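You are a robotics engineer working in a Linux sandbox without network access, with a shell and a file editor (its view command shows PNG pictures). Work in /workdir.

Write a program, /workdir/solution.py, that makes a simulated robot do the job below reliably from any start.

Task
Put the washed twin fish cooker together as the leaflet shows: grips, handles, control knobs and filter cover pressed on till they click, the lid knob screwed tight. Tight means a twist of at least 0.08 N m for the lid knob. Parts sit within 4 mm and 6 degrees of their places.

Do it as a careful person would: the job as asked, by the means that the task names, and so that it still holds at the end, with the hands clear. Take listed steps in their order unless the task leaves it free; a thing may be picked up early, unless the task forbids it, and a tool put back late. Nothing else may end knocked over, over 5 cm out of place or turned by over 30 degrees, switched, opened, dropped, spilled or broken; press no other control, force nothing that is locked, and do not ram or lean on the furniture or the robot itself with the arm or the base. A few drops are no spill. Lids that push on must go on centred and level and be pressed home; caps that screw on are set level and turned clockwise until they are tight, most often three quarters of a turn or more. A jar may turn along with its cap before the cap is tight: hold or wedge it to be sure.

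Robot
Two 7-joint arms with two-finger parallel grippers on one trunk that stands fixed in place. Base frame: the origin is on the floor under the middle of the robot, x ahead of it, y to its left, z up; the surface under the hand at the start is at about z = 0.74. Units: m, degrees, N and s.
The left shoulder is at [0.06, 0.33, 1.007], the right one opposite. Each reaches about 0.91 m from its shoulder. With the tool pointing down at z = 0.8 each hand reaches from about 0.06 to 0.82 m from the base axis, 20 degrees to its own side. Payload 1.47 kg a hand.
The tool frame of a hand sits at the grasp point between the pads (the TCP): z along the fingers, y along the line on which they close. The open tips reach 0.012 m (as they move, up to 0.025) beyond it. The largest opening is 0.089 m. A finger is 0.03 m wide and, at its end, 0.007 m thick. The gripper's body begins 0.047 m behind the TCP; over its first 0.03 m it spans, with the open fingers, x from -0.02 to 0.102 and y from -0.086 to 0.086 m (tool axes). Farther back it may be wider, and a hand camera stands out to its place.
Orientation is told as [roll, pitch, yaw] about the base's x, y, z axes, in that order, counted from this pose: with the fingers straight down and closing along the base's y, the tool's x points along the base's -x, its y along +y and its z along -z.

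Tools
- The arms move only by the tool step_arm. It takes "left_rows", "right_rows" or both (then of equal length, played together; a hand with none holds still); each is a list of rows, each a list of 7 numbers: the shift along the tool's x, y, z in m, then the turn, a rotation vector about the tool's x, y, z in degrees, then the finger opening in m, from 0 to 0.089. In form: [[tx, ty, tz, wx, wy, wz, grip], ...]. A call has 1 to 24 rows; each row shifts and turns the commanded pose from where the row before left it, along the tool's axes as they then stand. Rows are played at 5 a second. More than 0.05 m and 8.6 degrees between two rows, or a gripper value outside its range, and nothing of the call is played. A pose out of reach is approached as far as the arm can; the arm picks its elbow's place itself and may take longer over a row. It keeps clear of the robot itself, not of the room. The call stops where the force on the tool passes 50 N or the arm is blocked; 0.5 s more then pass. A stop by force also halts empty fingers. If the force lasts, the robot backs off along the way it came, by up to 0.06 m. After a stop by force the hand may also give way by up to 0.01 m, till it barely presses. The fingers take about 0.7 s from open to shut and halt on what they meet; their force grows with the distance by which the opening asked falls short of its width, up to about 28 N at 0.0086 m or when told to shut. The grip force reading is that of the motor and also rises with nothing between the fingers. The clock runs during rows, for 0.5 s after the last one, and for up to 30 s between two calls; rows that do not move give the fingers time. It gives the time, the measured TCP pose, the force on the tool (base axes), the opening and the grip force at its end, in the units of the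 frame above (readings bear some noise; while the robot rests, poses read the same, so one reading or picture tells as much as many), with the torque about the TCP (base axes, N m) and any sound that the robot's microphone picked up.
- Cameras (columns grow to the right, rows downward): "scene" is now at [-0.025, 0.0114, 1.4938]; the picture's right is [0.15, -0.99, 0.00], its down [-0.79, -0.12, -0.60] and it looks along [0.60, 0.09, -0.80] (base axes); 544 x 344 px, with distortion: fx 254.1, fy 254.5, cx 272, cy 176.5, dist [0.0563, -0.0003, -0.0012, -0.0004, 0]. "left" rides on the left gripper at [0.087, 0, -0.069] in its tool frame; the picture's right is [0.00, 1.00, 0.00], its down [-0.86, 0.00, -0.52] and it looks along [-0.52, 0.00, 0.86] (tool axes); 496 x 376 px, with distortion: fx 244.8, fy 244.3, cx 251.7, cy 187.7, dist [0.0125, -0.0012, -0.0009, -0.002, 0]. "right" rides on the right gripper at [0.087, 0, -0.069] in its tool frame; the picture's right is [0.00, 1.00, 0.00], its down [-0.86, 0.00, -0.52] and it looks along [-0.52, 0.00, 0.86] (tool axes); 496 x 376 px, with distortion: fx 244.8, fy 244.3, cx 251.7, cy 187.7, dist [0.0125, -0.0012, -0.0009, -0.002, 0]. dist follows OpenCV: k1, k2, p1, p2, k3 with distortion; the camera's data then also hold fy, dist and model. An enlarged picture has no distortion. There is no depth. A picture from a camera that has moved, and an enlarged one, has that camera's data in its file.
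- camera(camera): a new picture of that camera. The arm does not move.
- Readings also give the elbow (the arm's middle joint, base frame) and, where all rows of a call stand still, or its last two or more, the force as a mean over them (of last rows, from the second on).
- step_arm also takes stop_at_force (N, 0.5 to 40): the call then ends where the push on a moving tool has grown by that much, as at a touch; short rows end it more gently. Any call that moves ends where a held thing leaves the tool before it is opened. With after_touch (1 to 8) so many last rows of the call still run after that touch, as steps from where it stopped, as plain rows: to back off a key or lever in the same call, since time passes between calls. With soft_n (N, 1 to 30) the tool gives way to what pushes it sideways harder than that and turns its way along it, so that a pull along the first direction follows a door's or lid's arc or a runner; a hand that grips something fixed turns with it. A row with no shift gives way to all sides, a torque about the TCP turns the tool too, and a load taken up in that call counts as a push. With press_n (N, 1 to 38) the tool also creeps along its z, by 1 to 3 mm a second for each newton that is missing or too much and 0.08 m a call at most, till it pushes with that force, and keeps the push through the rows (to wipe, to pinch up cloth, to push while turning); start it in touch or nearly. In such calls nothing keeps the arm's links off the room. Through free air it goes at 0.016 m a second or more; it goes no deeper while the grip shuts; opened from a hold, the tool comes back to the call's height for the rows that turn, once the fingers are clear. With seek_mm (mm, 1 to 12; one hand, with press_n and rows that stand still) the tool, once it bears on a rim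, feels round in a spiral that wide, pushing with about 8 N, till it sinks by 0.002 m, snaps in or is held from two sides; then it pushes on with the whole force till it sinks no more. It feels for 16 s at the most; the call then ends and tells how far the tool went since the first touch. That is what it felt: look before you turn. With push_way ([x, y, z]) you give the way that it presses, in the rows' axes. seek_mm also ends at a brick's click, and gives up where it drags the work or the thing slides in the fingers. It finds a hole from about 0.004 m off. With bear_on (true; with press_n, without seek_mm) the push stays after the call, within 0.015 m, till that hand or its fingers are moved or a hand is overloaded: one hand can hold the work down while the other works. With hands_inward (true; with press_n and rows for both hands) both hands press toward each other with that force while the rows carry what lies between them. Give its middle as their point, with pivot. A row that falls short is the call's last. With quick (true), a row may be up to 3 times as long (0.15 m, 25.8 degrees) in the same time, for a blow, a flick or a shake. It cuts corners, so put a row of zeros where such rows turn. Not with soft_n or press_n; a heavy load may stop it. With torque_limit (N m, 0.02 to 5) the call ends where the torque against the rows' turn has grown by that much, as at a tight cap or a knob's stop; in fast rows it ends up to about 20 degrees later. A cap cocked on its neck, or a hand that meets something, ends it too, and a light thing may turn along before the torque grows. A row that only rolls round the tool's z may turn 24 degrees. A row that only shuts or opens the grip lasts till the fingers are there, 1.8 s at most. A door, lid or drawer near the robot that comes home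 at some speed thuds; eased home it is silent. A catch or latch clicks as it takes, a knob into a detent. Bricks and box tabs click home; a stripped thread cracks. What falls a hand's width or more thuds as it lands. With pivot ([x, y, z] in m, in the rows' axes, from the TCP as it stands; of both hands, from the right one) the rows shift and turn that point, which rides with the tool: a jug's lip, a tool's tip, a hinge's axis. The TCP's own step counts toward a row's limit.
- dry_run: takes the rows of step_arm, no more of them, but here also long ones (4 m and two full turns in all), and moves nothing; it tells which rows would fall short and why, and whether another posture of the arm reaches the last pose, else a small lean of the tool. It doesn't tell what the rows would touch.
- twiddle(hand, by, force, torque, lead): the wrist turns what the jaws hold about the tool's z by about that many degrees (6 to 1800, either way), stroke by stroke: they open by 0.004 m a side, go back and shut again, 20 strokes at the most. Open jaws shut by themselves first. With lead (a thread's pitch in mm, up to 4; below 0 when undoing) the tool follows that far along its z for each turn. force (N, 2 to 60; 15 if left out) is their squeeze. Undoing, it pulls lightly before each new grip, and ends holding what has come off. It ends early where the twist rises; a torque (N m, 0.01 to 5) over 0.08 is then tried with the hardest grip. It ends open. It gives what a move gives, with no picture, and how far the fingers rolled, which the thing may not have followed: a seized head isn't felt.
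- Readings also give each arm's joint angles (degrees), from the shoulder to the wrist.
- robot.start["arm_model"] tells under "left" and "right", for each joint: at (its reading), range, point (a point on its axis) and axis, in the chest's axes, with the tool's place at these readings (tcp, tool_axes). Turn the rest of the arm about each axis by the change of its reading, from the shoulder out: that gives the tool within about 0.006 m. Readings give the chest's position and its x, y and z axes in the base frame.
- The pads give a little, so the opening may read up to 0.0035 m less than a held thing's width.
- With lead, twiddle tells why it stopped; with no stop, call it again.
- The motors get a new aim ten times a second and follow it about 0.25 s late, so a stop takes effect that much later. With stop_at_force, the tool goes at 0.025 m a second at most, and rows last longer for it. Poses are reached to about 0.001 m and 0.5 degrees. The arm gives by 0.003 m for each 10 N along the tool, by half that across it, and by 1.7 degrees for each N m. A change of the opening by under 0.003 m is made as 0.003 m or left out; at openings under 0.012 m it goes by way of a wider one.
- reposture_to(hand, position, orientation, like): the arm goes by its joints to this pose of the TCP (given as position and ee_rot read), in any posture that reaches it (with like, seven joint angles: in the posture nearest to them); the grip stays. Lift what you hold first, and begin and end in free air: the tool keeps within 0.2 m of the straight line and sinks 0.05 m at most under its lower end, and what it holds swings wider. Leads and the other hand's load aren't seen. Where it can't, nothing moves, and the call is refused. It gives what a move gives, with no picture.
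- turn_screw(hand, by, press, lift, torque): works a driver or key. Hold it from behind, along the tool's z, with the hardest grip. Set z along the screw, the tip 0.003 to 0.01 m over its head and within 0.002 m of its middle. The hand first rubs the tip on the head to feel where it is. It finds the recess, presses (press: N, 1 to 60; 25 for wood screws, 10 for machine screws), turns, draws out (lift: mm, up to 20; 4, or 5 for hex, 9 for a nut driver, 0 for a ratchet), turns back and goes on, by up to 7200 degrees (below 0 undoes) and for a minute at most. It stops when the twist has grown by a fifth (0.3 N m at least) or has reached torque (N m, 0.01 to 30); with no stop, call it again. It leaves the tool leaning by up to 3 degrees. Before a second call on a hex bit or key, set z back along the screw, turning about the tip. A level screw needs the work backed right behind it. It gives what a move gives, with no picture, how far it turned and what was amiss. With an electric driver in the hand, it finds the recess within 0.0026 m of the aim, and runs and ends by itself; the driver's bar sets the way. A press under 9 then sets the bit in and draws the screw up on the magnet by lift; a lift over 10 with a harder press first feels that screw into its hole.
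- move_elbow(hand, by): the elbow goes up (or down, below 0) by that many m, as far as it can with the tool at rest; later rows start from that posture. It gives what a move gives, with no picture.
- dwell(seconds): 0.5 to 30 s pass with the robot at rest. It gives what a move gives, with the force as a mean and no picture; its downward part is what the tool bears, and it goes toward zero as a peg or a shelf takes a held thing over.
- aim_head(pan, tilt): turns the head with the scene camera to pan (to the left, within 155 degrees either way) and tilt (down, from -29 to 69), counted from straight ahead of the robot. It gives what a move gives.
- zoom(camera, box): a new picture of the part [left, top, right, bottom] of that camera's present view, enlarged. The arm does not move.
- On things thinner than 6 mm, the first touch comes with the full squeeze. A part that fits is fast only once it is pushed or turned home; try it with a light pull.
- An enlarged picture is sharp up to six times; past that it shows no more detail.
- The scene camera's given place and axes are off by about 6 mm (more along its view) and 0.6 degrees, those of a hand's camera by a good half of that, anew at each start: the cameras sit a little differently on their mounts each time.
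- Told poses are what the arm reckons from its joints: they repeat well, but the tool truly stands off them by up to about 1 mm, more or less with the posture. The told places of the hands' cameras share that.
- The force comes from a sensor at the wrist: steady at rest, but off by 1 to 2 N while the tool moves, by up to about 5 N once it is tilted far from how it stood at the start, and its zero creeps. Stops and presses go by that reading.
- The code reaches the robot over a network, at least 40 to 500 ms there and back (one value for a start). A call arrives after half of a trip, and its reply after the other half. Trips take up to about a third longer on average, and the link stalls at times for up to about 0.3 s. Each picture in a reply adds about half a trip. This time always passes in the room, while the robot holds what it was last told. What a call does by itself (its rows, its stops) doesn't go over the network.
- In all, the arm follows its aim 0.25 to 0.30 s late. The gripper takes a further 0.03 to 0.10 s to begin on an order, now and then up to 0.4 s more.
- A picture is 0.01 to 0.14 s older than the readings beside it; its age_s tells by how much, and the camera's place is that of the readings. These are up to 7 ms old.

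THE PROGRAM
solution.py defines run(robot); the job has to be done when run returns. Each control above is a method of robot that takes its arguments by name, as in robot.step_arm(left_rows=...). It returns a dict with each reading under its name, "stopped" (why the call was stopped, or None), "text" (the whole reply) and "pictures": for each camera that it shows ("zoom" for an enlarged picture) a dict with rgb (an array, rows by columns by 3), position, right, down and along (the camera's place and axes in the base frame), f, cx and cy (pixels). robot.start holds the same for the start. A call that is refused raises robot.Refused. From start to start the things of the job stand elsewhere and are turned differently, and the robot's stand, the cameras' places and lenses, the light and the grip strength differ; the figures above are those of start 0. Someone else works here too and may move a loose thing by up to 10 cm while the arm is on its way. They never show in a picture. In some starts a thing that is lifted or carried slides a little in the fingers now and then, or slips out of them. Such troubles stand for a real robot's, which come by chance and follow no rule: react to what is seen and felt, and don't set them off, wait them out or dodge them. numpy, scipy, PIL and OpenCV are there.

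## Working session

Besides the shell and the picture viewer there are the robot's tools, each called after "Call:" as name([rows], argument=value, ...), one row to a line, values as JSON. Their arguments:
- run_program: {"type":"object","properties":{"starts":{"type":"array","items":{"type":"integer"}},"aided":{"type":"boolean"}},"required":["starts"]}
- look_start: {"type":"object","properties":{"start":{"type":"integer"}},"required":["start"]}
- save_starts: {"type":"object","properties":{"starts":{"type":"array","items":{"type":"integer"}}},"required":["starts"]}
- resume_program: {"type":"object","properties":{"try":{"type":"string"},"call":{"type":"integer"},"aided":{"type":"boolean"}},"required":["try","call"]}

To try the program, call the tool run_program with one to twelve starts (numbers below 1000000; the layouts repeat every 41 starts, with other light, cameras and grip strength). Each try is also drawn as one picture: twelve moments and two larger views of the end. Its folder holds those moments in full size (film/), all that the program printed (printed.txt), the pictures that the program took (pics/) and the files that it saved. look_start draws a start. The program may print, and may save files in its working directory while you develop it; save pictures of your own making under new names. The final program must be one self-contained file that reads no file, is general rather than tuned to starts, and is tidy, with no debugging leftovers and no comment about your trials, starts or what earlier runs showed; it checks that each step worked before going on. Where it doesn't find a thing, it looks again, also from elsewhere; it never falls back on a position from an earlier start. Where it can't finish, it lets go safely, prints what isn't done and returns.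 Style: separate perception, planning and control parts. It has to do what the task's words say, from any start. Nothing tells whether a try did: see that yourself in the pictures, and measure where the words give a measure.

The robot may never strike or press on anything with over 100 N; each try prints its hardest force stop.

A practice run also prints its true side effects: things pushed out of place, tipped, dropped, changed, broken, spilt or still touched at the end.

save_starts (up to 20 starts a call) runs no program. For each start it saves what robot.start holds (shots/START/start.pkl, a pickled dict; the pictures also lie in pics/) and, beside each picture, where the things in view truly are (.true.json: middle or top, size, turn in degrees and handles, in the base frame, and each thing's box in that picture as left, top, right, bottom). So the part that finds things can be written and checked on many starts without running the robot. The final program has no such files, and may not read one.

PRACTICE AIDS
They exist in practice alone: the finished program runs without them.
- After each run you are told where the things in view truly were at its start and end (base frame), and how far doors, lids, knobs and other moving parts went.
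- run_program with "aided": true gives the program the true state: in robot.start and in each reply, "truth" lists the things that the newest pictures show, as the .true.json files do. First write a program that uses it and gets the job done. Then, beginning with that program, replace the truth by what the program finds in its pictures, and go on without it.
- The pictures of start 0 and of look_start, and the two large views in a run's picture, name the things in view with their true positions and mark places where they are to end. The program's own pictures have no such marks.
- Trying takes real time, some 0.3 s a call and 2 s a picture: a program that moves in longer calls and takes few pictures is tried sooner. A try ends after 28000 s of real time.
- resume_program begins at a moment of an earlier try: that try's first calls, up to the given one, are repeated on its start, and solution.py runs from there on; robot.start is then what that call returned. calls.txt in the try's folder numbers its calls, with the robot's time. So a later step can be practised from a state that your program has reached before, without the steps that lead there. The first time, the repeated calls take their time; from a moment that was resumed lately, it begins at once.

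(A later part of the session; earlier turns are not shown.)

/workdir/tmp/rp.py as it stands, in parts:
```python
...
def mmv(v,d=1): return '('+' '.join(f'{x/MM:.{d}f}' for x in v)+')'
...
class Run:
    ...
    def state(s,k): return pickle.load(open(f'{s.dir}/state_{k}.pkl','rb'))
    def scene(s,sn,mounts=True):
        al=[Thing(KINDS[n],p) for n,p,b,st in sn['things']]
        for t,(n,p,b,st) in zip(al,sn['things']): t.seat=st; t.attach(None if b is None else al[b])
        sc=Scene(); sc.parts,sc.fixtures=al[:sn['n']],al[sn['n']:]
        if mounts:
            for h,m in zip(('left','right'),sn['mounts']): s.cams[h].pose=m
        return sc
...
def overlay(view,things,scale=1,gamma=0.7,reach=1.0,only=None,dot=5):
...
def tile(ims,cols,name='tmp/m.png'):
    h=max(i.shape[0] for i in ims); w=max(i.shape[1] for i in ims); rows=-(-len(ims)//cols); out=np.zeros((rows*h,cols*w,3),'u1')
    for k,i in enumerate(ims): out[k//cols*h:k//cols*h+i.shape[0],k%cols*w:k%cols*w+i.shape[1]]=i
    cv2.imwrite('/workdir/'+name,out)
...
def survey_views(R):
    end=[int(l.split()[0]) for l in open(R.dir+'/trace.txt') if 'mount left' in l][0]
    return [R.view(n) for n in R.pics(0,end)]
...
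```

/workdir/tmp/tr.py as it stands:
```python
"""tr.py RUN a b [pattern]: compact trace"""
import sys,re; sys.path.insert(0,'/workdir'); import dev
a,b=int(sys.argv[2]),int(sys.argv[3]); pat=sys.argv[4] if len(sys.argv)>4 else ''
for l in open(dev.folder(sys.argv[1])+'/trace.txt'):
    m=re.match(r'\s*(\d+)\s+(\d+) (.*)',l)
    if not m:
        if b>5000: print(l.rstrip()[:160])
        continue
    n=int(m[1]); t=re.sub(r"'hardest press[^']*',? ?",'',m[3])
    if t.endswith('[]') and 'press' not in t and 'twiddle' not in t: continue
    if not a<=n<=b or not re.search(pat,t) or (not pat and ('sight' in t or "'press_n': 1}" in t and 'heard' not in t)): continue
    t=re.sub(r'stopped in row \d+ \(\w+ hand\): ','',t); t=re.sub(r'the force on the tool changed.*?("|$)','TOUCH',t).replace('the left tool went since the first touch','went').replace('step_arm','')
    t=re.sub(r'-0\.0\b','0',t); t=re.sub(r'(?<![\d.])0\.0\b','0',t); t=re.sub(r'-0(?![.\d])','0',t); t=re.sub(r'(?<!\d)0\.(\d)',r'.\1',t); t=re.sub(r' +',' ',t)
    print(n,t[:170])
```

```bash
cd /workdir; sed -n 1,300p src/i_job.py
```

```text
# ======================================================================================
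# The job
# ======================================================================================


class Crew:
    """The two hands, what is known of the room, and moves along planned routes."""

    def __init__(self, robot):
        self.link, self.scene = Link(robot), Scene()
        self.left = Hand(self.link, "left", (0, 15, -15), (0.41, 0.29, 0.15), 20)
        self.right = Hand(self.link, "right", (30, 44, 17), (0.44, 0.09, 0.55), 90)
        self.planner = Planner(self.scene, [self.left, self.right])

    def route(self, hand, goal):
        router = self.planner.router(hand)
        ways = ([router.skimming] if hand.load and not hand.load.kind.stand else []) + [router.route, router.detour]
        legs = next(filter(None, (way(hand.joints, hand.pose, goal) for way in ways)), None)
        if not legs:
            raise Setback(f"the {hand.side} hand has no safe route")
        return legs

    def go(self, hand, goal):
        hand.travel(self.route(hand, goal))

    def try_to_reach(self, hand, goal, room):
        """Goes to a pose if there is that much room around it and a plain route to it. Tells whether it did."""
        router = self.planner.router(hand)
        legs = router.clearance(goal, room + 0.01)[0] > room and router.route(hand.joints, hand.pose, goal)
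        if legs:
            hand.travel(legs)
        return bool(legs)

    def carry(self, hand, goal):
        """Takes a load to the goal, and feels its way down."""
        *before, descent = self.route(hand, goal)
        hand.travel(before)
        if hand.follow(descent.tools, GENTLE, stop_at_force=6):
            raise Setback(f"the {hand.load.kind.name} met something on its way down")

    def park(self, hand):
        """Takes a hand home. One that is hemmed in feels its way up first."""
        if alike(hand.pose, hand.home, 0.01, 5):
            return
        try:
            self.go(hand, hand.home)
        except Setback:
            hand.move(raised(hand.pose, 0.1), GENTLE, stop_at_force=4)
            self.go(hand, hand.home)

    def make_way_for(self, hand):
        self.park(self.planner.other(hand))


class Lookout:
    """Takes the cameras to where they can see, and keeps the scene up to date."""

    EYES = {"right": [(0.70, -0.04), (0.68, -0.30), (0.42, -0.26)],
            "left": [(0.42, 0.04), (0.62, 0.25), (0.38, 0.50), (0.60, 0.64), (0.44, 0.78)]}
    EYE_HEIGHT = 1.19
    AREA = (0.1, -0.65), (1.0, 1.05)

    def __init__(self, crew):
        self.crew, self.scene = crew, crew.scene
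        self.hunted = set()

    def head_view(self, picture=None):
        picture = picture or self.crew.link.picture("scene")
        return View(picture, Camera(picture, np.eye(4)), np.eye(4))

    def find_table(self):
        views = [self.head_view(self.crew.link.readings["pictures"]["scene"])]
        for pan in (0, -20, 20, 0):
            if self.scene.find_table(views):
                return
            self.crew.link.call("aim_head", pan=pan, tilt=50)
            views.append(self.head_view())
        raise Setback("the table can't be made out")

    def put_eye(self, hand, eye):
        """Takes the hand's camera to a point or near it, looking straight down. Tells whether it can get there."""
        inward = np.array([0, -np.sign(eye[1]), 0])
        for aside, rise in ((0, 0), (0.05, 0), (0, 0.06), (0.1, 0), (0.04, 0.12), (0.16, 0)):
            point = eye + aside * inward + min(rise, max(self.EYE_HEIGHT - eye[2], 0)) * UP
            tool = hand.arm.facing_out(point, 28)
            if self.crew.try_to_reach(hand, shifted(tool, point - apply(tool, hand.camera.pose[:3, 3])), 0.03):
                return True
        return False

    def view_from(self, hand, eye, points):
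        """A whole view straight down from a point and one that is enlarged to the points, if the camera can get there."""
        return [hand.look(), hand.look(points)] if self.put_eye(hand, eye) else []

    def sweep(self, shift=(0, 0, 0)):
        """Views of the whole table."""
        views = []
        for hand in (self.crew.right, self.crew.left):
            self.crew.make_way_for(hand)
            for eye in np.array([(*place, self.EYE_HEIGHT) for place in self.EYES[hand.side]]) + shift:
                views += self.view_from(hand, eye, [(eye[0] + x, eye[1], TABLE_TOP) for x in (-0.19, 0.19)])
        return views

    def survey(self):
        """Finds everything on the table and calibrates the hands' cameras on it."""
        scene, views = self.scene, []
        self.find_table()
        for shift in ((0, 0, 0), (-0.05, 0.06, -0.06), (0.04, 0.1, -0.04)):
            views += self.sweep(shift)
            for hand in self.crew.planner.hands:
                calibrate_on_fingers(hand.camera, [view for view in views if view.camera is hand.camera and view.whole])
            for view in views:
                view.place()
            scene.survey_table([view for view in views if view.whole])
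            scene.find(PARTS, views, *self.AREA, 3 * MM)
            if all(len(scene.all(kind)) == kind.count for kind in PARTS):
                break
        if not scene.all(HOUSING):
            raise Setback("the housing can't be found")
        overview = [view for view in views if view.whole] + [self.head_view()]
        scene.find([WIDE_MAT, NARROW_MAT], overview, (0, -0.8), (1.1, 1.2), 5 * MM)
        scene.find([LEAFLET], overview, (0.55, -0.8), (1.3, 1.2), 5 * MM)
        scene.fixtures = [thing for thing in scene.fixtures if thing.kind is not UNSEEN]
        self.calibrate(views)
        for stand in scene.all(STAND):
            stand.attach(None)

    def calibrate(self, views):
        """Adds views of the housing from all round, and fits the cameras along with the parts."""
        scene, hand, housing = self.scene, self.crew.left, self.scene.all(HOUSING)[0]
        for spin in (-120, -40, 40, 120):
            self.crew.go(hand, hand.arm.facing_out(housing.pose[:3, 3] + 0.26 * UP, 8, spin))
            views.append(hand.look())
        scene.calibrate(views)
        scene.survey_table([view for view in views if view.whole])

    def check_on(self, hand, thing):
        """Looks for a thing from where the hand is, and hunts for it if it doesn't show well there."""
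        hunted, views = thing in self.hunted, [hand.look(), hand.look(thing.corners)]
        askew = hunted and tilt_of(thing.pose) > 5
        score = self.scene.confirm(thing, views) if askew else self.scene.refind(thing, views, 0.12)
        if score < (Scene.LIKELY if hunted else Scene.SURE):
            self.hunt(thing)
        elif hunted and not askew:
            self.scene.tell_twins(thing, views)

    def nearest_hand(self, thing):
        """The hand that is best placed to look at a thing, with the other one out of its way."""
        hand = min(self.crew.planner.hands,
                   key=lambda hand: np.linalg.norm(thing.middle - hand.arm.shoulder) + 0.2 * (hand is self.crew.right))
        self.crew.make_way_for(hand)
        return hand

    def look_round(self, thing, radius):
        """Looks for a thing within a radius from three sides. Returns how well it matches."""
        hand, middle, views = self.nearest_hand(thing), thing.middle, []
        points = np.vstack([thing.corners + (*shift, 0) for shift in circle(radius / 2, count=4)])
        over = middle + (0.2 + 0.6 * radius + np.ptp(thing.boxes) / 3) * UP + 0.03 * hand.inward(middle)
        for shift in circle(0.07, count=3):
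            views += self.view_from(hand, over + (*shift, 0), points)
        return self.scene.refind(thing, views, radius, thing.kind is not HOUSING) if views else 0.0

    def inspect(self, thing):
        """Looks at the sides of a fallen thing, for the mark that tells which way up it lies."""
        hand, views = self.nearest_hand(thing), []
        hand.grip(WIDEST)
        for spin in (-135, -45, 45, 135):
            for back, lean in ((0.08, 0), (0.08, 20), (0.16, 10)):
                tool = hand.arm.facing_out(thing.middle, lean, spin) @ pose((0, 0, -back))
                if self.crew.try_to_reach(hand, tool, 0.02):
                    views.append(hand.look(thing.corners))
                    break
        self.scene.tell_twins(thing, views)

    def hunt(self, thing):
        """Finds a thing that may have fallen or been moved: near where it was, else anywhere on the table."""
        self.hunted.add(thing)
        if self.look_round(thing, 0.16) < Scene.SURE:
            self.scene.refind(thing, self.sweep(), 0.6, thing.kind is not HOUSING)
        if self.look_round(thing, 0.03) < Scene.LIKELY:
            raise Setback(f"the {thing.kind.name} can't be found")
        if thing.kind.mark:
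            self.inspect(thing)

    def oversee(self, hand, thing):
        """Measures the cooker from above, with what lies loose in it and the given part. Returns the views."""
        cooker, views = thing.stack[0], []
        parts = [part for part in self.scene.parts if part.borne_by([cooker])]
        points = np.vstack([part.corners for part in parts])
        over = np.r_[(points.min(0) + points.max(0))[:2] / 2, TABLE_TOP + 0.42]
        inward = hand.inward(over)
        for back, aside in ((0.04, 0.06), (0.15, -0.06)):
            if self.put_eye(hand, over + back * inward + aside * np.cross(UP, inward)):
                views.append(hand.look(points))
                if thing is not cooker and thing.kind not in BULKY:
                    views.append(hand.look(thing.corners))
        if not self.scene.gauge(cooker, views):
            self.hunt(cooker)
            views = self.view_from(hand, np.r_[cooker.middle[:2], over[2]] + 0.08 * inward, thing.corners)
        covered = any(part.kind is LID for part in parts)
        for part in sorted(parts, key=lambda part: len(part.stack)):
            if part in thing.stack[1:] or (part.kind in FLOATING and not (covered and part.kind is GUARD)):
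                self.scene.gauge(part, views)
        return views


class Fitter:
    """Takes the parts to their seats and fastens them."""

    SAG, KNOB_PERCH, THREAD_TURNS, THREAD_PITCH = 2, 1.6 * MM, 2.75, 1.0
    PROBES = np.vstack([np.zeros((2, 2)), circle(1.4, count=6)[[0, 3, 1, 4, 2, 5]]]) * MM

    def __init__(self, crew, lookout):
        self.crew, self.lookout, self.scene, self.planner = crew, lookout, crew.scene, crew.planner
        self.mounted, self.clicked_on, self.fallback = [], [], None
        self.doubted, self.unseated = set(), set()

    def mount(self, step):
        """Does one step of the leaflet, with whichever of the like parts is nearest and gives least trouble."""
        base = [thing for thing in self.scene.all(HOUSING) + self.mounted if thing.kind is step.base][step.which]
        troubles = {thing: 0 for thing in self.scene.all(step.part) if thing not in self.mounted}
        if not troubles:
            raise Setback(f"the {step.part.name} can't be found")
        moves, shoulder = 0, self.crew.left.arm.shoulder
        while not any(thing in self.mounted for thing in troubles):
            thing = min(troubles, key=lambda thing: np.linalg.norm(thing.middle - shoulder) + troubles[thing] // 2)
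            if moves > 9:
                raise Setback(f"the {thing.kind.name} doesn't get to its seat")
            try:
                moves += self.advance(thing, step, base, moves < 2)
            except Setback:
                troubles[thing] += 1
                self.recover()
                if sum(troubles.values()) > 7:
                    raise
                self.look_again(thing, base)
        with contextlib.suppress(Setback):
            self.true_up()

    def advance(self, thing, step, base, choosy):
        """Makes one transfer, unless the thing isn't where the plan has it. Returns how much of a move that was."""
        seat = base.pose @ pose(np.array(step.seat) * MM)
        leeway = 0 if thing in self.unseated else 12 * MM
        place = raised(thing.kind.turned_like(thing.pose, seat), -np.clip(thing.pose[2, 3] - seat[2, 3], 0, leeway))
        if step.joint == RESTS and alike(place, seat, 4 * MM, 5):
            thing.attach(base)
            self.accept(thing, step)
            return 1
        plan = self.planner.transfer(thing, step, seat, choosy)
        if isinstance(plan, Nudge):
            self.nudge(plan, thing)
            return 1
        thing.seat = inverse(base.pose) @ raised(plan.place, -step.drop * MM)
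        if not self.take(plan, thing):
            return 0.3
        if plan.taken_by:
            plan = self.pass_on(plan, thing, step, seat)
        if plan.final:
            self.install(plan, thing, step, base)
        else:
            self.put_down(plan, thing)
        return 1

    def nudge(self, plan, thing):
        """Pushes a thing, no harder than it takes to slide it, and finds it anew."""
        hand = plan.hand
        self.crew.make_way_for(hand)
        hand.grip(0)
        self.crew.go(hand, raised(plan.start, Planner.HOVER))
        if not hand.move(plan.start, GENTLE, stop_at_force=3):
            hand.move(plan.end, GENTLE, stop_at_force=9 if thing.kind in BULKY else 4)
            thing.pose = shifted(thing.pose, (hand.pose - plan.start)[:3, 3] * (0.8, 0.8, 0))
        hand.move(raised(hand.pose, Planner.HOVER))
        thing.failed.clear()
        self.lookout.hunt(thing)

    def recover(self):
        """Leaves both hands empty, with what they held back where it came from or else on what is below."""
        for hand in self.planner.hands:
            if hand.load and hand.clamps and hand is self.fallback.hand:
                with contextlib.suppress(Setback):
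                    self.put_down(self.fallback, hand.load)
            if hand.load and hand.clamps:
                with contextlib.suppress(Setback):
                    hand.move(raised(hand.pose, TABLE_TOP - 0.02 - hand.load.bottom), GENTLE, stop_at_force=4)
            thing, opening = hand.load, hand.width + 0.008
            if thing and hand.clamps:
                opening = max(opening, self.fallback.opening)
            if thing or hand.clamps:
                hand.hold(None)
                hand.grip(opening)
            if thing:
                self.scene.let_fall(thing)

    def look_again(self, thing, base):
        """Finds the cooker and a loose thing anew."""
        with contextlib.suppress(Setback):
            self.crew.make_way_for(self.crew.left)
            self.lookout.oversee(self.crew.left, base)
```

```bash
cd /workdir; sed -n 300,600p src/i_job.py
```

```text
            self.lookout.oversee(self.crew.left, base)
        if thing.base is None:
            with contextlib.suppress(Setback):
                self.lookout.hunt(thing)

    @staticmethod
    def holds(plan):
        """Whether the fingers are as far apart as the grasp is wide."""
        least = plan.grasp.pinch.width * MM
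        return max(least - 4 * MM, least / 2) < plan.hand.width < plan.grasp.width + 3 * MM

    def take(self, plan, thing):
        """Grips the thing. False if it isn't where the plan has it."""
        hand, planned = plan.hand, thing.pose
        hover = plan.grasp.hold @ pose((0, 0, -Planner.HOVER))
        self.crew.make_way_for(hand)
        if hand.pose[2, 3] > 0.95:
            hand.grip(plan.opening)
        self.crew.go(hand, planned @ hover)
        hand.grip(plan.opening)
        self.lookout.check_on(hand, thing)
        if not (alike(thing.pose, planned, 5 * MM, 8) and alike(hand.pose, planned @ hover, 0.01, 5)):
            return False
        hand.move(thing.pose @ hover)
        self.close_on(plan, thing)
        self.fallback = Transfer(hand, plan.grasp, plan.opening, thing.pose)
        self.unseated.discard(thing)
        if plan.grasp.pinch.slant:
            thing.pose = thing.pose @ about_flange(plan.grasp, self.SAG)
            hand.gripped = thing.offset
        return True

    def close_on(self, plan, thing):
        hand, goal = plan.hand, thing.pose @ plan.grasp.hold
        hand.move(goal, GENTLE, stop_at_force=6)
        if alike(hand.pose, goal, 3 * MM, 3):
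            hand.grip(0)
            if self.holds(plan):
                return hand.hold(thing)
            hand.grip(plan.opening)
        thing.failed.append(plan.grasp.hold)
        raise Setback(f"the fingers missed the {thing.kind.name}")

    def check_load(self, plan, *views):
        """Checks that the hand still holds its load, and measures how it sits in the fingers."""
        if not self.holds(plan):
            raise Setback(f"the {plan.hand.load.kind.name} has slipped")
        self.scene.gauge_load(plan.hand, views)

    def release(self, plan, thing, base=None):
        hand = plan.hand
        hand.grip(min(plan.opening, plan.grasp.width + 8 * MM))
        hand.hold(None)
        thing.attach(base)
        hand.back_off(Planner.HOVER)

    def put_down(self, plan, thing):
        hand = plan.hand
        self.crew.carry(hand, raised(plan.place, 0.02) @ inverse(thing.offset))
        self.check_load(plan, hand.look(thing.corners))
        hand.move(raised(plan.place, 0.012) @ inverse(thing.offset), GENTLE, stop_at_force=5)
        if not hand.move(raised(hand.pose, -0.025), CREEP, stop_at_force=4):
            raise Setback(f"nothing bears the {thing.kind.name}")
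        self.release(plan, thing)
        thing.pose = pose((*thing.pose[:2, 3], plan.place[2, 3]), plan.place[:3, :3])
        self.scene.let_fall(thing)
        thing.failed.clear()

    def pass_on(self, plan, thing, step, seat):
        """Passes the thing to the other hand. Returns that hand's transfer."""
        giver, taker, take = plan.hand, self.planner.other(plan.hand), plan.taken_by
        taking = Transfer(taker, take, take.width + 0.012, plan.place)
        self.crew.go(giver, plan.place @ inverse(thing.offset))
        self.check_load(plan, giver.look(thing.corners))
        taker.grip(taking.opening)
        for back in (0.1, Planner.HOVER):
            self.crew.go(taker, thing.pose @ take.hold @ pose((0, 0, -back)))
            view = taker.look(thing.corners)
            view.blockers.append((gripper_boxes(giver.width), giver.pose))
            fit({thing: doubt_at_pads(thing.pose, thing.pose @ take.hold, take.width, (2, 2, 0.2), (1, 1, 2))},
                [view], self.scene.parts, WIDE)
        taker.move(thing.pose @ take.hold @ pose((0, 0, -Planner.HOVER)))
        self.close_on(taking, thing)
        giver.grip(plan.grasp.width + 0.012)
        giver.hold(None)
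        giver.back_off(0.1)
        self.crew.park(giver)
        picks = [(0, take, taking.opening)]
        onward = (self.planner.standing(taker, thing, picks, step, self.planner.seatings(thing, step, seat))
                  or self.planner.staging(taker, thing, picks, np.eye(4), grasps_of(thing.kind)))
        if not onward:
            raise Setback(f"there is no room to stand the {thing.kind.name}")
        self.fallback = onward
        return onward

    def install(self, plan, thing, step, base):
        self.crew.link.clicked = False
        self.bring(plan, thing, step, base)
        (self.sink if plan.grasp.pinch.slant else self.land)(plan, thing, step, base)
        if thing.kind.pointer:
            self.point(plan.hand, thing, base.pose @ thing.seat)
        if step.joint == SCREWS:
            self.screw(plan, thing)
        for force in (24, 28):
            if step.joint == CLICKS and not self.crew.link.clicked:
                plan.hand.press(force)
        self.release(plan, thing, base)
        if step.joint == CLICKS and not self.crew.link.clicked:
            self.push_home(plan, thing, base)
        self.accept(thing, step)

    def aim(self, plan, thing, base, height):
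        """Looks at the held thing and, unless that hides it, at its base.

        Returns the tool's pose that has the thing at a height over its seat, and whether the base is in doubt.
        """
        views, overseen = [plan.hand.look(np.vstack([base.corners, thing.corners]))], base.pose
        if thing.kind.pointer:
            views.append(plan.hand.look(thing.corners))
        self.check_load(plan, *views)
        missed = thing.kind not in BULKY and base.kind is not BASKET and not self.scene.gauge(base, views, False)
        seat, base.pose = base.pose @ thing.seat, overseen
        return raised(seat, height) @ inverse(thing.offset), missed

    def glance(self, plan, thing, base):
        """Measures the base anew, from where the held thing is out of the way."""
        hand, views = plan.hand, []
        start = hand.pose
        for aside in (-0.028, 0.028):
            with contextlib.suppress(Setback):
                self.crew.go(hand, raised(start, 0.06) @ pose((0, aside, 0)))
                views.append(hand.look(base.corners))
                views[-1].blockers.append((thing.boxes, thing.pose))
        self.scene.gauge(base, views)
        self.crew.carry(hand, start)

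    def bring(self, plan, thing, step, base):
        """Carries the thing to just over its seat."""
        hand, height = plan.hand, step.hover + step.drop * MM
        goal = raised(base.pose @ thing.seat, height) @ inverse(thing.offset)
        for _ in range(3):
            *before, descent = self.crew.route(hand, goal)
            hand.travel(before)
            planned, (goal, missed) = goal, self.aim(plan, thing, base, height)
            if missed and thing not in self.doubted:
                self.doubted.add(thing)
                raise Setback(f"the {base.kind.name} isn't where it was")
            if alike(goal, planned, 0.01, 6):
                break
        path = goal @ inverse(planned) @ descent.tools
        hand.move(path[0])
        if hand.follow(path, GENTLE, stop_at_force=6):
            raise Setback(f"the {thing.kind.name} met something on its way in")

    def land(self, plan, thing, step, base):
        """Lines the thing up and lowers it into its seat. A floating base would follow a search, so it is probed."""
        hand, firm = plan.hand, base.kind not in FLOATING
        for number, probe in enumerate(self.PROBES[:4] if firm else self.PROBES):
            if number % 3 == 1 and thing.kind not in BULKY:
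                self.glance(plan, thing, base)
            for _ in range(3):
                goal = shifted(self.aim(plan, thing, base, step.hover + step.drop * MM)[0], (*probe, 0))
                settled = alike(hand.pose, goal, 1.5 * MM, 1)
                hand.move(goal, GENTLE, stop_at_force=6)
                if settled:
                    break
            if self.lower(hand, thing, step, base, 4, firm):
                return
        raise Setback(f"the {thing.kind.name} doesn't go in")

    def sink(self, plan, thing, step, base):
        """Rolls a slanted pinch upright, with the thing partly in its base, and lowers it the rest of the way."""
        hand, place = plan.hand, thing.pose
        holds = place @ rolled_holds(plan.grasp)
        hand.follow(holds, GENTLE)
        thing.pose = place
        if not any(self.lower(hand, thing, step, base, 7, True) for _ in range(3)):
            hand.follow(holds[::-1], GENTLE)
            thing.pose = place
            raise Setback(f"the {thing.kind.name} doesn't go in")

    def lower(self, hand, thing, step, base, force, search):
        """Lowers the thing till it bears. Unless it has passed the entry of its seat, lifts it again and says so."""
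        def height():
            return thing.pose[2, 3] - (base.pose @ thing.seat)[2, 3]

        inside = (step.entry - max(2, 0.35 * (step.entry - step.drop))) * MM
        bears = hand.move(raised(hand.pose, -height() - 0.012), CREEP, stop_at_force=force)
        if search and height() > inside:
            hand.press(8, 0, seek_mm=5)
        if bears and -6 * MM < height() < inside:
            return True
        hand.move(raised(hand.pose, step.hover + step.drop * MM - height()), GENTLE)
        return False

    def point(self, hand, knob, seat):
        """Turns a knob that has landed on its shaft till it points as its seat does."""
        for _ in range(3):
            knob.pose = flat(*knob.pose[:2, 3], seat[2, 3] + self.KNOB_PERCH, yaw_of(knob.pose))
            views = [hand.look(knob.corners)]
            fit({knob: doubt(1, 0.3, 0.1, 0.1)}, views, self.scene.parts, NARROW)
            turn_to_pointer(knob, views, self.scene.parts)
            error = yaw_of(inverse(knob.pose) @ seat)
            if not 1.5 < abs(error) < 20:
                break
            hand.move(about(knob.pose[:3, 3], turn(UP, error)) @ hand.pose, CREEP, stop_at_force=6)

    def true_up(self):
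        """Shifts the parts that lie loose in the cooker to the middles of their seats, as far as they can be gripped."""
        for part in self.mounted:
            group = [part] + [thing for thing in self.clicked_on if thing.base is part]
            for slack in (1.8, 2.5, 2.8) if part.kind in FLOATING else ():
                if all(alike(thing.pose, thing.due, slack * MM, slack) for thing in group):
                    break
                way = None if self.laden(part) else self.planner.regrip(group)
                if way:
                    self.shift(part, *way)

    def laden(self, part):
        """Whether a part that was set on later keeps this one from being shifted."""
        later = self.mounted[self.mounted.index(part) + 1:]
        return part.kind in (POT, GUARD) and any(thing.kind is BASKET for thing in later)

    def shift(self, part, thing, hold, opening):
        """Grips a thing that is the part or is fast on it, and slides it to where it is due."""
        hand = self.crew.left
        hand.grip(opening)
        self.crew.go(hand, thing.pose @ hold @ pose((0, 0, -Planner.HOVER)))
        if not hand.move(thing.pose @ hold, GENTLE, stop_at_force=5):
            hand.grip(0)
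            before = hand.pose
            goal, lift = thing.due @ inverse(thing.pose) @ before, 0 if part.kind is POT else 2 * MM
            hand.follow([raised(before, lift), raised(goal, lift)], CREEP, stop_at_force=9)
            hand.move(goal, CREEP, stop_at_force=9)
            part.pose = hand.pose @ inverse(before) @ part.pose
            hand.grip(opening)
        hand.back_off(Planner.HOVER)
        self.lookout.oversee(hand, thing)

    def push_home(self, plan, thing, base):
        """Presses a thing that sits on its seat with the fingertips, till it clicks."""
        hand, pinch = plan.hand, plan.grasp.pinch
        top = apply(base.pose @ thing.seat, (np.array(pinch.centre) + pinch.height / 2 * UP) * MM)
        tool = pose(top, hand.pose[:3, :3]) @ pose((0, 0, -tip_reach(0)))
        hand.grip(0)
        hand.move(raised(tool, 0.015))
        hand.move(raised(tool, -0.003), CREEP, stop_at_force=4)
        for force in (28, 36):
            if not self.crew.link.clicked:
                hand.press(force)
        hand.move(raised(tool, Planner.HOVER))
        if not self.crew.link.clicked:
            thing.attach(None)
            raise Setback(f"the {thing.kind.name} doesn't click")

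    def screw(self, plan, thing):
        """Turns the thing clockwise till it is tight. If that comes too soon, it has caught askew and is undone."""
        hand, total, tight = plan.hand, 0, False
        hand.press(4)
        for _ in range(4):
            if not tight:
                angle, tight = hand.twiddle(720, 0.13, self.THREAD_PITCH)
                total += angle
        if not (tight and total > self.THREAD_TURNS * 360):
            hand.twiddle(-min(total + 360, 1800), 0.5, -self.THREAD_PITCH)
            hand.grip(0)
            raise Setback(f"the {thing.kind.name} doesn't get tight on its seat")

    def accept(self, thing, step):
        """Checks that the thing that has been let go sits in its seat, and counts it as mounted."""
        thing.offset = thing.seat = pose(np.array(step.seat) * MM)
        views = self.lookout.oversee(self.crew.left, thing)
        if step.joint == RESTS and not self.scene.sits(thing, views, step.drop * MM):
            thing.attach(None)
            self.unseated.add(thing)
            raise Setback(f"the {thing.kind.name} doesn't sit in its seat")
        self.mounted.append(thing)
        if step.joint == CLICKS:
            self.clicked_on.append(thing)


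def run(robot):
    crew = Crew(robot)
    lookout = Lookout(crew)
    fitter = Fitter(crew, lookout)
    try:
        lookout.survey()
        for step in STEPS:
            fitter.mount(step)
    except (Setback, robot.Refused) as trouble:
        fitter.recover()
        print(f"Stopped: {trouble}. Not mounted:", ", ".join(step.part.name for step in STEPS[len(fitter.mounted):]))
    for hand in (crew.left, crew.right):
        with contextlib.suppress(Setback):
            crew.park(hand)
```

```bash
cd /workdir; cat tmp/s1.py | head -40; grep -h "measure" runs/03[789]_start*/trace.txt | awk '$1<=60' | awk '{n=$3; q=$4; if (q !~ /^[.0-9]/) {n=$3" "$4; q=$5}; print n, q}' | sort | awk '{k=$1; if (NF==3) k=$1" "$2; v=$NF; a[k]=a[k]" "v} END{for(k in a) print k": "substr(a[k],1,70)}'
```

```text
"""start phase offline on saved starts"""
from rp import *
exec(open('/workdir/src/i_job.py').read())
import re
ref={}
for d in sorted(glob.glob('/workdir/runs/0[23][01389]_start*')):
    L=[l for l in open(d+'/trace.txt') if ' table 0' in l and 'sight' not in l] if glob.glob(d+'/trace.txt') else []
    if L: ref[int(d.split('start')[-1].split('_')[0])%41]=np.array(re.search(r'\((.*?)\)',L[-1])[1].split(),float)*MM
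class Rb:
    Refused=KeyError
    def __init__(s,st): s.start=st
class Fake(Hand):
    pose=property(lambda s:s._p); joints=property(lambda s:s._q)
    def travel(s,legs): s._p,s._q=legs[-1].tools[-1],legs[-1].joints[-1]
for n in map(int,sys.argv[1:]):
    st=pickle.load(open(f'/workdir/shots/{n}/start.pkl','rb')); c=Crew(Rb(st)); L=Lookout(c)
    try: L.find_table()
    except Exception as e: print(n,'NO TABLE',repr(e)); continue
    t=c.scene.all(TABLE)[0]; e=(t.pose[:2,3]-ref.get(n%41,t.pose[:3,3])[:2])/MM
    for h in c.planner.hands: h._p,h._q=h.pose,h.joints; h.__class__=Fake
    log=''
    try:
        for hand in (c.right,c.left):
            c.make_way_for(hand)
            log+=''.join('+' if L.put_eye(hand,np.array([*p,L.EYE_HEIGHT])) else '-' for p in L.EYES[hand.side])
    except Exception as ex: log+=repr(ex)
    print(f"{n}:{e[0]:.0f},{e[1]:.0f},{yaw_of(t.pose):.1f}",log if log!='+'*8 else '',end=' ',flush=True)
measure white:  knob knob knob knob knob knob knob knob knob knob knob knob knob knob
measure pot:  0.55 0.55 0.59 0.59 0.60 0.60 0.60 0.62 0.64 0.64 0.65 0.66 0.67 0.67
measure grease:  filter filter filter filter filter filter filter filter filter filter
measure filter:  cover cover cover cover cover cover cover cover cover cover cover cov
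measure charcoal:  filter filter filter filter filter filter filter filter filter filter
measure handle:  0.53 0.54 0.55 0.62 0.68 0.68 0.69 0.69 0.72 0.72 0.73 0.73 0.73 0.74
measure basket:  0.21 0.21 0.38 0.43 0.43 0.44 0.44 0.45 0.45 0.45 0.46 0.46 0.46 0.47
measure side:  grip grip grip grip grip grip grip grip grip grip grip grip grip grip
measure heater:  0.29 0.31 0.32 0.34 0.40 0.40 0.44 0.44 0.45 0.45 0.46 0.47 0.47 0.47
measure guard:  0.51 0.51 0.53 0.53 0.53 0.55 0.55 0.57 0.57 0.58 0.58 0.59 0.59 0.59
measure red:  knob knob knob knob knob knob knob knob knob knob knob knob knob knob
measure lid:  0.62 0.66 0.73 0.73 0.74 0.75 0.75 0.75 0.76 0.76 0.76 0.76 0.76 0.76
measure drip:  cup cup cup cup cup cup cup cup cup cup cup cup cup cup cup cup cup c
measure housing:  0.38 0.39 0.39 0.40 0.40 0.40 0.40 0.41 0.41 0.41 0.41 0.42 0.42 0.44
```

```bash
cd /workdir; export OMP_NUM_THREADS=1 OPENBLAS_NUM_THREADS=1; grep -n "sight" runs/039_start176/trace.txt | head -30 | cut -c1-160; grep -h "sight" runs/039_start177/trace.txt | head -40 | cut -c1-160; grep -n "PARTS\|BULKY\|FLOATING" src/c_parts.py
```

```text
2:  29    36   sight housing 0.44 (578 155 738)y-85t0 31.2s
3:  29    36   sight pot 0.86 (535 768 746)y103t0 7.8s
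4:  29    36   sight heater 0.56 (536 455 747)y-88t0 39.5s
5:  29    36   sight lid 0.76 (524 -166 747)y1t1 21.6s
6:  29    36   sight guard 0.60 (565 -424 748)y127t0 5.6s
7:  29    36   sight basket 0.58 (326 -144 747)y1t0 11.4s
8:  29    36   sight basket 0.37 (546 -400 737)y128t2 14.2s
9:  29    36   sight handle 0.86 (767 -115 747)y0t1 9.5s
10:  29    36   sight handle 0.82 (713 -115 747)y0t2 7.6s
11:  29    36   sight filter cover 0.89 (740 -379 747)y0t1 4.4s
12:  29    36   sight side grip 0.87 (381 478 748)y-3t2 3.8s
13:  29    36   sight side grip 0.83 (354 352 748)y135t1 2.7s
14:  29    36   sight drip cup 0.54 (340 559 745)y86t6 2.5s
15:  29    36   sight charcoal filter 0.83 (739 -301 749)y-0t1 2.1s
16:  29    36   sight grease filter 0.71 (740 -230 751)y-180t9 2.7s
17:  29    36   sight red knob 0.79 (313 741 744)y9t2 3.1s
18:  29    36   sight white knob 0.62 (350 648 745)y-74t4 5.9s
19:  29    36   sight lid knob 0.83 (768 -450 748)y1t7 9.9s
20:  30    36   sight wide mat 0.79 (469 577 740)y2t0 1.6s
21:  30    36   sight wide mat 0.59 (465 -276 740)y1t0 1.2s
22:  30    36   sight narrow mat 0.70 (740 -271 740)y0t0 1.2s
23:  30    36   sight leaflet 0.71 (901 -177 869)y-90t60 3.8s
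66:  51   126   sight drip cup 0.83 (342 561 748)y86t0 0.8s
82:  78   176   sight side grip 0.82 (354 354 749)y134t2 0.8s
99: 106   226   sight side grip 0.92 (381 480 748)y-2t3 1.7s
116: 137   280   sight pot 0.37 (543 741 741)y103t0 0.6s
130: 162   340   sight heater 0.60 (536 457 747)y-88t1 7.8s
144: 186   391   sight red knob 0.75 (313 742 748)y9t1 0.3s
163: 220   448   sight white knob 0.71 (351 648 750)y-75t1 0.5s
  28    30   sight housing 0.56 (517 209 738)y-92t0 30.0s
  28    30   sight pot 0.75 (564 794 747)y159t0 7.8s
  28    30   sight heater 0.54 (489 500 746)y-90t1 38.0s
  28    30   sight lid 0.85 (476 -110 747)y-0t0 20.4s
  28    30   sight guard 0.64 (531 -335 746)y87t0 7.6s
  28    30   sight basket 0.57 (275 -83 755)y-0t6 18.3s
  28    30   sight basket 0.50 (276 -306 746)y0t3 17.8s
  28    30   sight handle 0.86 (652 -73 748)y3t0 10.2s
  28    30   sight handle 0.83 (706 -71 747)y3t1 8.6s
  28    30   sight filter cover 0.89 (693 -335 748)y3t1 5.0s
  28    30   sight side grip 0.86 (340 557 747)y8t1 3.2s
  28    30   sight side grip 0.78 (274 400 747)y46t12 4.1s
  28    30   sight drip cup 0.63 (224 563 743)y169t12 4.7s
  28    30   sight charcoal filter 0.80 (689 -258 748)y3t1 3.4s
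  28    30   sight grease filter 0.72 (713 -181 751)y109t9 4.1s
  28    30   sight red knob 0.78 (290 848 748)y115t2 2.9s
  28    30   sight white knob 0.69 (364 768 747)y33t1 4.0s
  28    30   sight lid knob 0.80 (726 -420 747)y-0t2 7.7s
  29    30   sight wide mat 0.80 (425 626 739)y-0t0 1.3s
  29    30   sight wide mat 0.58 (416 -219 740)y-0t0 1.1s
  29    30   sight narrow mat 0.75 (687 -227 740)y3t0 1.0s
  29    30   sight leaflet 0.65 (850 -97 869)y-90t60 2.9s
  50   116   sight drip cup 0.72 (224 563 744)y167t12 1.5s
  67   142   sight drip cup 0.84 (276 649 749)y150t0 1.7s
  92   188   sight side grip 0.30 (387 408 740)y96t7 1.0s
 131   249   sight side grip 0.88 (326 325 741)y28t1 0.3s
 158   289   sight side grip 0.91 (340 556 749)y8t3 1.0s
 186   333   sight pot 0.56 (551 800 740)y159t0 2.6s
 210   388   sight heater 0.61 (488 501 747)y-90t1 7.1s
 232   430   sight red knob 0.81 (289 847 749)y114t1 1.4s
 265   481   sight white knob 0.55 (363 767 749)y28t4 0.8s
 298   533   sight guard 0.45 (532 -337 745)y89t3 2.4s
 319   576   sight guard 0.51 (304 125 740)y90t1 3.0s
 342   616   sight basket 0.44 (279 -87 746)y0t1 3.3s
 368   664   sight basket 0.52 (277 -306 748)y0t1 4.1s
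 388   701   sight basket 0.41 (333 209 742)y3t1 2.9s
 394   707   sight basket 0.40 (332 205 740)y2t3 2.7s
 415   747   sight handle 0.87 (653 -72 749)y3t0 1.9s
 464   819   sight handle 0.87 (707 -69 749)y3t0 2.2s
 493   867   sight lid 0.85 (477 -110 748)y0t0 9.4s
320:PARTS = [HOUSING, POT, HEATER, LID, GUARD, BASKET, HANDLE, COVER, GRIP, CUP, CHARCOAL_FILTER, GREASE_FILTER,
323:BULKY, FLOATING = (POT, HEATER, GUARD, BASKET, LID), (POT, GUARD, BASKET, LID)
459:        if isinstance(self.base, Thing) and not (firmly and self.kind in FLOATING):
```

```bash
cd /workdir; export OMP_NUM_THREADS=1 OPENBLAS_NUM_THREADS=1; python tmp/tr.py 039_start177 46 130 | cut -c1-200 | head -50; echo; python tmp/tr.py 039_start179 100 200 | cut -c1-200 | head -50
```

```text
50  measure drip cup .80 (224 563 745)y168t13 (-.1 .7 .3)[1.4 -.2 -1.1] ERR(-1 0 0)y0t13/13
53  gripped 33.1 27.2 [-.4, .2, -.2]
53  skim len .18/.11 1.1s
57  load .79 (0 0 0)[0 0 0] ERR(1 1 0)y1t0/0
59  > (276.8 654.0 789.8) F [.1, -.2, .5] w 33.1 ["TOUCH]
61  plan left FINAL hold (0 0 45)y180t180 tilt 0 open 65/43 to (582 66 804)y-92t0 1.5s
67  measure drip cup .65 (275 649 748)y150t0 (0 -1.4 .6)[0 0 .3] ERR(0 -1 0)y0t0/0
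67  measure drip cup .65 (275 649 748)y150t0 (-.6 .4 -1.0)[.2 .1 0] ERR(0 -1 0)y0t0/0
70  gripped 43.2 28.1 [-.3, .1, 2.8]
70  skim len .69/.66 1.4s
74  load .84 (0 0 0)[0 0 0] ERR(1 1 0)y0t0/0
74  near housing .53 (.1 .2 .5)[0 .1 -.1]ERR(0 0 0)y0t0/0
77  load .81 (0 0 0)[0 0 0] ERR(1 0 0)y0t0/0
77  near housing .50 (.3 0 .5)[0 .1 -.1]ERR(0 0 0)y0t0/0
78  > (581.9 65.8 849.8) F [-.2, .2, .8] w 43.2 ["TOUCH]
78  landed True (.6 .8 .8)[0 0 -.3]
87  gauge housing .58 (.2 .2 .5)[0 .1 -.1]ERR(0 1 0)y0t0/0
87  gauge drip cup .84 (-.1 -.6 0)[0 0 .1]ERR(0 1 0)y0t0/0 due (.6 -.1 0)[0 0 .1]
87  sits True .84 (0 -.1 0)[0 0 .1]
87 STEP 1 side grip real 507s
87  plan left stage hold (-6 -44 37)y-90t148 tilt 44 open 34/29 to (325 325 740)y30t0 8.7s
92  measure side grip .40 (277 400 749)y44t22 (3.4 .2 1.4)[7.3 -5.9 -1.1] ERR(2 0 1)y-2t22/12
97  twins 1 (274 399 748)y46t9 -> (274 399 748)y46t9 ERR(1 1 1)y0t9/12
97  HUNT .16 side grip .80 (274 399 748)y46t9 ERR(1 1 1)y0t9/12 14s
97 SETBACK the side grip can't be found
102  gauge housing .60 (.1 -.1 0)[0 0 0]ERR(0 0 0)y0t0/0
106  twins 1 (274 399 747)y47t9 -> (274 399 747)y47t9 ERR(1 1 0)y1t9/12
106  HUNT .16 side grip .82 (274 399 747)y47t9 ERR(1 1 0)y1t9/12 6s
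106 SETBACK the side grip can't be found
106  plan left stage hold (-6 -44 37)y-90t148 tilt 40 open 42/29 to (325 325 740)y30t0 2.1s
112  confirm side grip .43 (273 401 747)y45t12 (-.7 2.0 -.2)[3.4 .6 -.9] ERR(0 2 0)y-1t12/12
117  gripped 25.6 27.9 [.1, -.2, 3.0]
117  skim len .09/.09 .3s
121  load .83 (-.8 -.5 -.7)[.5 -.8 .6] ERR(-1 1 0)y1t1/2
123  > (342.2 283.3 776.6) F [-.1, .3, .9] w 25.6 ["TOUCH]
125  plan left FINAL hold (1 0 20)y0t170 tilt 10 open 89/84 to (502 351 830)y88t0 1.0s

111  twins 4 (544 290 754)y-39t0 -> (544 290 754)y-39t0 ERR(0 0 -4)y0t0/0
111  plan left FINAL hold (0 0 45)y0t180 tilt 0 open 65/43 to (614 138 804)y-91t0 .8s
117  measure drip cup .46 (544 291 757)y-39t1 (-.3 1.1 2.5)[.6 -.3 .2] ERR(0 1 -2)y0t1/0
117  twins 2 (544 291 757)y-39t1 -> (544 291 757)y-39t1 ERR(0 1 -2)y0t1/0
120  gripped 42.9 27.5 [-.3, -.3, .3]
120  skim len .17/.17 .4s
123  load .84 (0 0 0)[0 0 0] ERR(0 -1 -1)y0t0/0
123  near housing .60 (-.4 .4 0)[0 0 .2]ERR(0 0 0)y0t0/0
125  load .75 (0 0 0)[0 0 0] ERR(0 0 -1)y0t0/0
125  near housing .58 (-.5 .5 0)[0 0 0]ERR(0 0 1)y0t0/0
127  > (613.7 138.4 848.3) F [.1, -.1, .8] w 42.9 ["TOUCH]
127  landed True (-.3 -.6 -.8)[.1 -.1 -.1]
136  gauge housing .60 (0 -.1 0)[0 0 .1]ERR(1 -1 1)y0t0/0
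136  gauge drip cup .72 (0 .1 0)[0 0 0]ERR(0 -1 0)y0t0/0 due (-.1 0 0)[0 0 0]
136  sits True .73 (0 0 0)[0 0 0]
136 STEP 1 side grip real 615s
136  plan left stage hold (5 -4 34)y-90t164 tilt 16 open 51/29 to (300 400 740)y30t0 2.3s
140  measure side grip .79 (264 416 740)y55t0 (0 -.1 0)[0 .1 .3] ERR(0 0 0)y0t0/0
140  measure side grip .79 (264 416 740)y55t0 (.4 .3 .1)[1.3 -1.6 .2] ERR(0 0 0)y0t0/0
143  gripped 25.9 27.9 [.8, -.3, 2.4]
147  load .75 (.2 -.4 -.6)[-.3 -.1 -1.0] ERR(0 0 0)y-1t1/3
149  > (305.5 398.9 775.9) F [.5, -.3, 1.3] w 25.5 ["TOUCH]
151  plan NUDGE left (341 400 768)y90t160 (307 400 768)y90t160 2.4s
165  twins 1 (276 398 739)y15t2 -> (276 398 739)y15t2 ERR(-1 1 -2)y0t2/0
165  HUNT .16 side grip .91 (276 398 739)y15t2 ERR(-1 1 -2)y0t2/0 17s
165 SETBACK the side grip can't be found
170  gauge housing .56 (-.4 .4 0)[0 0 0]ERR(0 0 0)y0t0/0
174  twins 1 (276 398 738)y15t0 -> (276 398 738)y15t0 ERR(0 1 -2)y0t0/0
174  HUNT .16 side grip .88 (276 398 738)y15t0 ERR(0 1 -2)y0t0/0 13s
174 SETBACK the side grip can't be found
174  plan left stage hold (5 0 37)y-90t168 tilt 12 open 51/29 to (300 400 740)y30t0 6.8s
180  measure side grip .81 (276 397 740)y15t0 (-.2 -1.0 2.0)[0 .1 .1] ERR(0 0 0)y0t0/0
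180  measure side grip .81 (276 397 740)y15t0 (.3 .6 -.7)[1.1 -2.0 -.1] ERR(0 0 0)y0t0/0
180  twins 2 (276 397 740)y15t0 -> (276 397 740)y15t0 ERR(0 0 0)y0t0/0
185  gripped 25.9 28.3 [.3, -.3, .4]
187  load .72 (0 0 0)[0 0 0] ERR(-1 -1 0)y0t0/0
189  > (305.0 403.3 776.3) F [.5, -.1, .2] w 25.9 ["TOUCH]
191  plan left FINAL hold (1 0 20)y0t170 tilt 10 open 89/84 to (528 421 830)y89t0 .6s
197  measure side grip .91 (301 403 740)y30t0 (1.4 1.9 .1)[0 0 -.2] ERR(0 1 0)y0t0/0
197  twins 2 (301 403 740)y30t0 -> (301 403 740)y30t0 ERR(0 1 0)y0t0/0
200  gripped 84.0 27.6 [.3, -.2, .1]
200  skim len .28/.23 .8s
```

```bash
cd /workdir; export OMP_NUM_THREADS=1 OPENBLAS_NUM_THREADS=1; cat > tmp/c3.py <<'EOF'
from rp import *
R=Run(sys.argv[1]); st=R.state(0); S=R.scene(st if 'things' in st else st['snap'])
V=[v for v in survey_views(R)]
print([(v.n,v.side,v.whole,mmv(v.eye,0)) for v in V])
tile([overlay(v,S.parts,1) for v in V[:6]],3)
EOF
python tmp/c3.py 039_start176
```

```text
[(3, 'right', True, '(702 -41 1193)'), (4, 'right', False, '(702 -41 1193)'), (6, 'right', True, '(681 -302 1193)'), (7, 'right', False, '(681 -302 1193)'), (9, 'right', True, '(421 -262 1193)'), (10, 'right', False, '(421 -262 1193)'), (14, 'left', True, '(419 43 1185)'), (15, 'left', False, '(419 43 1185)'), (18, 'left', True, '(617 249 1185)'), (19, 'left', False, '(617 249 1185)'), (21, 'left', True, '(378 499 1184)'), (22, 'left', False, '(378 499 1184)'), (24, 'left', True, '(599 639 1184)'), (25, 'left', False, '(599 639 1184)'), (28, 'left', True, '(440 778 1185)'), (29, 'left', False, '(440 778 1185)'), (33, 'left', True, '(553 238 1057)'), (37, 'left', True, '(645 188 1073)'), (41, 'left', True, '(610 88 1072)'), (45, 'left', True, '(507 104 1058)')]
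```

View /workdir/tmp/m.png

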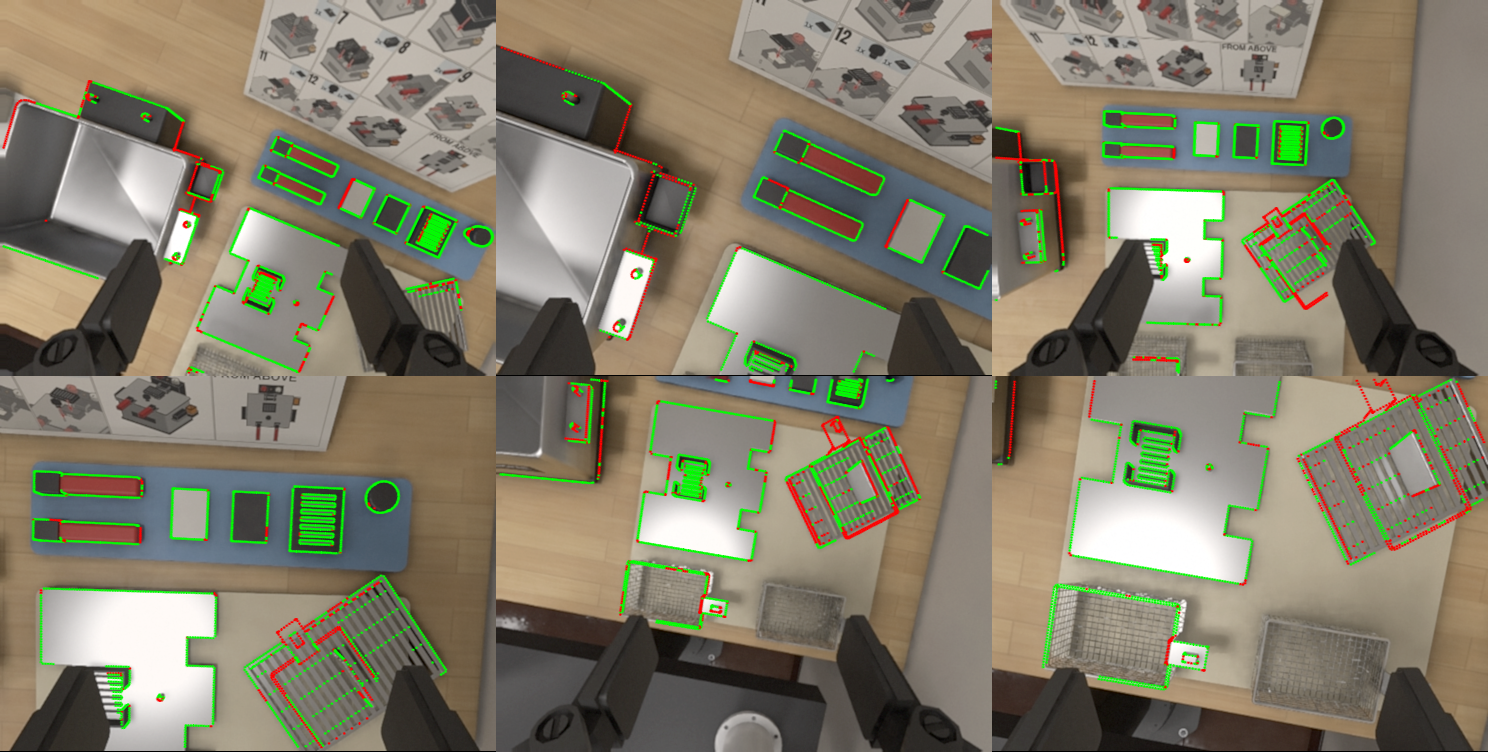

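```bash
cd /workdir; export OMP_NUM_THREADS=1 OPENBLAS_NUM_THREADS=1; python tmp/tr.py 039_start170 300 900 'guard|STEP|SETB|shift|DROP' | cut -c1-170 | head -50; echo; python tmp/tr.py 039_start178 450 1400 'gauge guard|STEP|SETB|shift|DROP' | cut -c1-170 | head -50
```

```text
310  gauge guard .69 (.5 .1 0)[0 0 -.1]ERR(0 1 0)y0t0/0 due (-.4 -.2 0)[0 0 -.1]
310 STEP 8 basket real 1057s
363  gauge guard .70 (.1 -.3 0)[0 0 -.1]ERR(0 0 0)y0t0/0 due (-.7 0 0)[0 0 -.2]
378  gauge guard .71 (-.1 0 0)[0 0 0]ERR(0 1 0)y0t0/0 due (-.6 0 0)[0 0 -.2]
378 STEP 9 basket real 1426s
405  gauge guard .61 (-.3 .1 0)[0 0 .2]ERR(0 1 0)y0t0/0 due (-.3 0 0)[0 0 -.1]
405 STEP 10 handle real 1520s
432  gauge guard .69 (-.1 -.2 0)[0 0 0]ERR(-1 0 0)y0t0/0 due (-.3 .2 0)[0 0 0]
432 STEP 11 handle real 1624s
522 SETBACK stress: the held thing left the tool
528  gauge guard .69 (0 .1 0)[0 0 0]ERR(0 0 0)y0t0/0 due (-.3 .1 0)[0 0 0]
644  gauge guard .72 (0 .2 0)[0 0 .1]ERR(0 0 0)y0t0/0 due (-.3 -.1 0)[0 0 0]
644 STEP 12 lid real 2590s
672 STEP 13 grease filter real 2682s
716 STEP 14 charcoal filter real 2784s
773 STEP 15 lid knob real 2928s
870 STEP 16 filter cover real 3376s

462 STEP 6 white knob real 1536s
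492 STEP 7 guard real 1632s
504 SETBACK stress: the held thing left the tool
582  gauge guard .76 (1.0 -.1 0)[0 0 0]ERR(-1 -1 0)y0t0/0 due (.1 1.0 0)[0 0 0]
582 STEP 8 basket real 2059s
635  gauge guard .79 (0 -.1 0)[0 -.1 -.1]ERR(0 -1 0)y0t0/0 due (.2 1.3 0)[0 0 -.1]
635 STEP 9 basket real 2433s
659  gauge guard .64 (-.2 -.1 0)[0 0 0]ERR(-1 -1 0)y0t0/0 due (.3 1.1 0)[0 0 -.1]
673  gauge guard .71 (.1 .1 0)[0 0 0]ERR(-1 -1 0)y0t0/0 due (.2 1.2 0)[0 0 -.1]
673 STEP 10 handle real 2523s
684 SETBACK stress: the held thing left the tool
690  gauge guard .68 (.2 -.1 0)[0 0 -.1]ERR(0 -1 0)y0t0/0 due (.3 1.4 0)[0 0 -.2]
781 SETBACK stress: the held thing left the tool
787  gauge guard .71 (-.2 .2 0)[0 0 -.1]ERR(0 -1 0)y0t0/0 due (.1 1.2 0)[0 0 -.3]
878  gauge guard .63 (-.2 -.3 0)[0 0 -.1]ERR(-1 -1 0)y0t0/0 due (.4 .9 0)[0 0 -.3]
895  gauge guard .64 (0 .1 0)[0 0 0]ERR(0 -1 0)y0t0/0 due (.3 .9 0)[0 0 -.3]
895 STEP 11 handle real 3359s
928 SETBACK the left hand was the held thing left the tool; the commanded pose is now the measured one
935  gauge guard .60 (0 .1 0)[0 0 0]ERR(-1 -1 0)y0t0/0 due (.2 .9 0)[0 0 -.3]
1012  gauge guard .59 (-.1 -.1 0)[0 0 0]ERR(0 -1 0)y0t0/0 due (.4 .8 0)[0 0 -.3]
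1012 STEP 12 lid real 3644s
1052 STEP 13 grease filter real 3715s
1064 SETBACK stress: the held thing left the tool
1178 STEP 14 charcoal filter real 3936s
1236 STEP 15 lid knob real 4045s
1358 STEP 16 filter cover real 4491s
```

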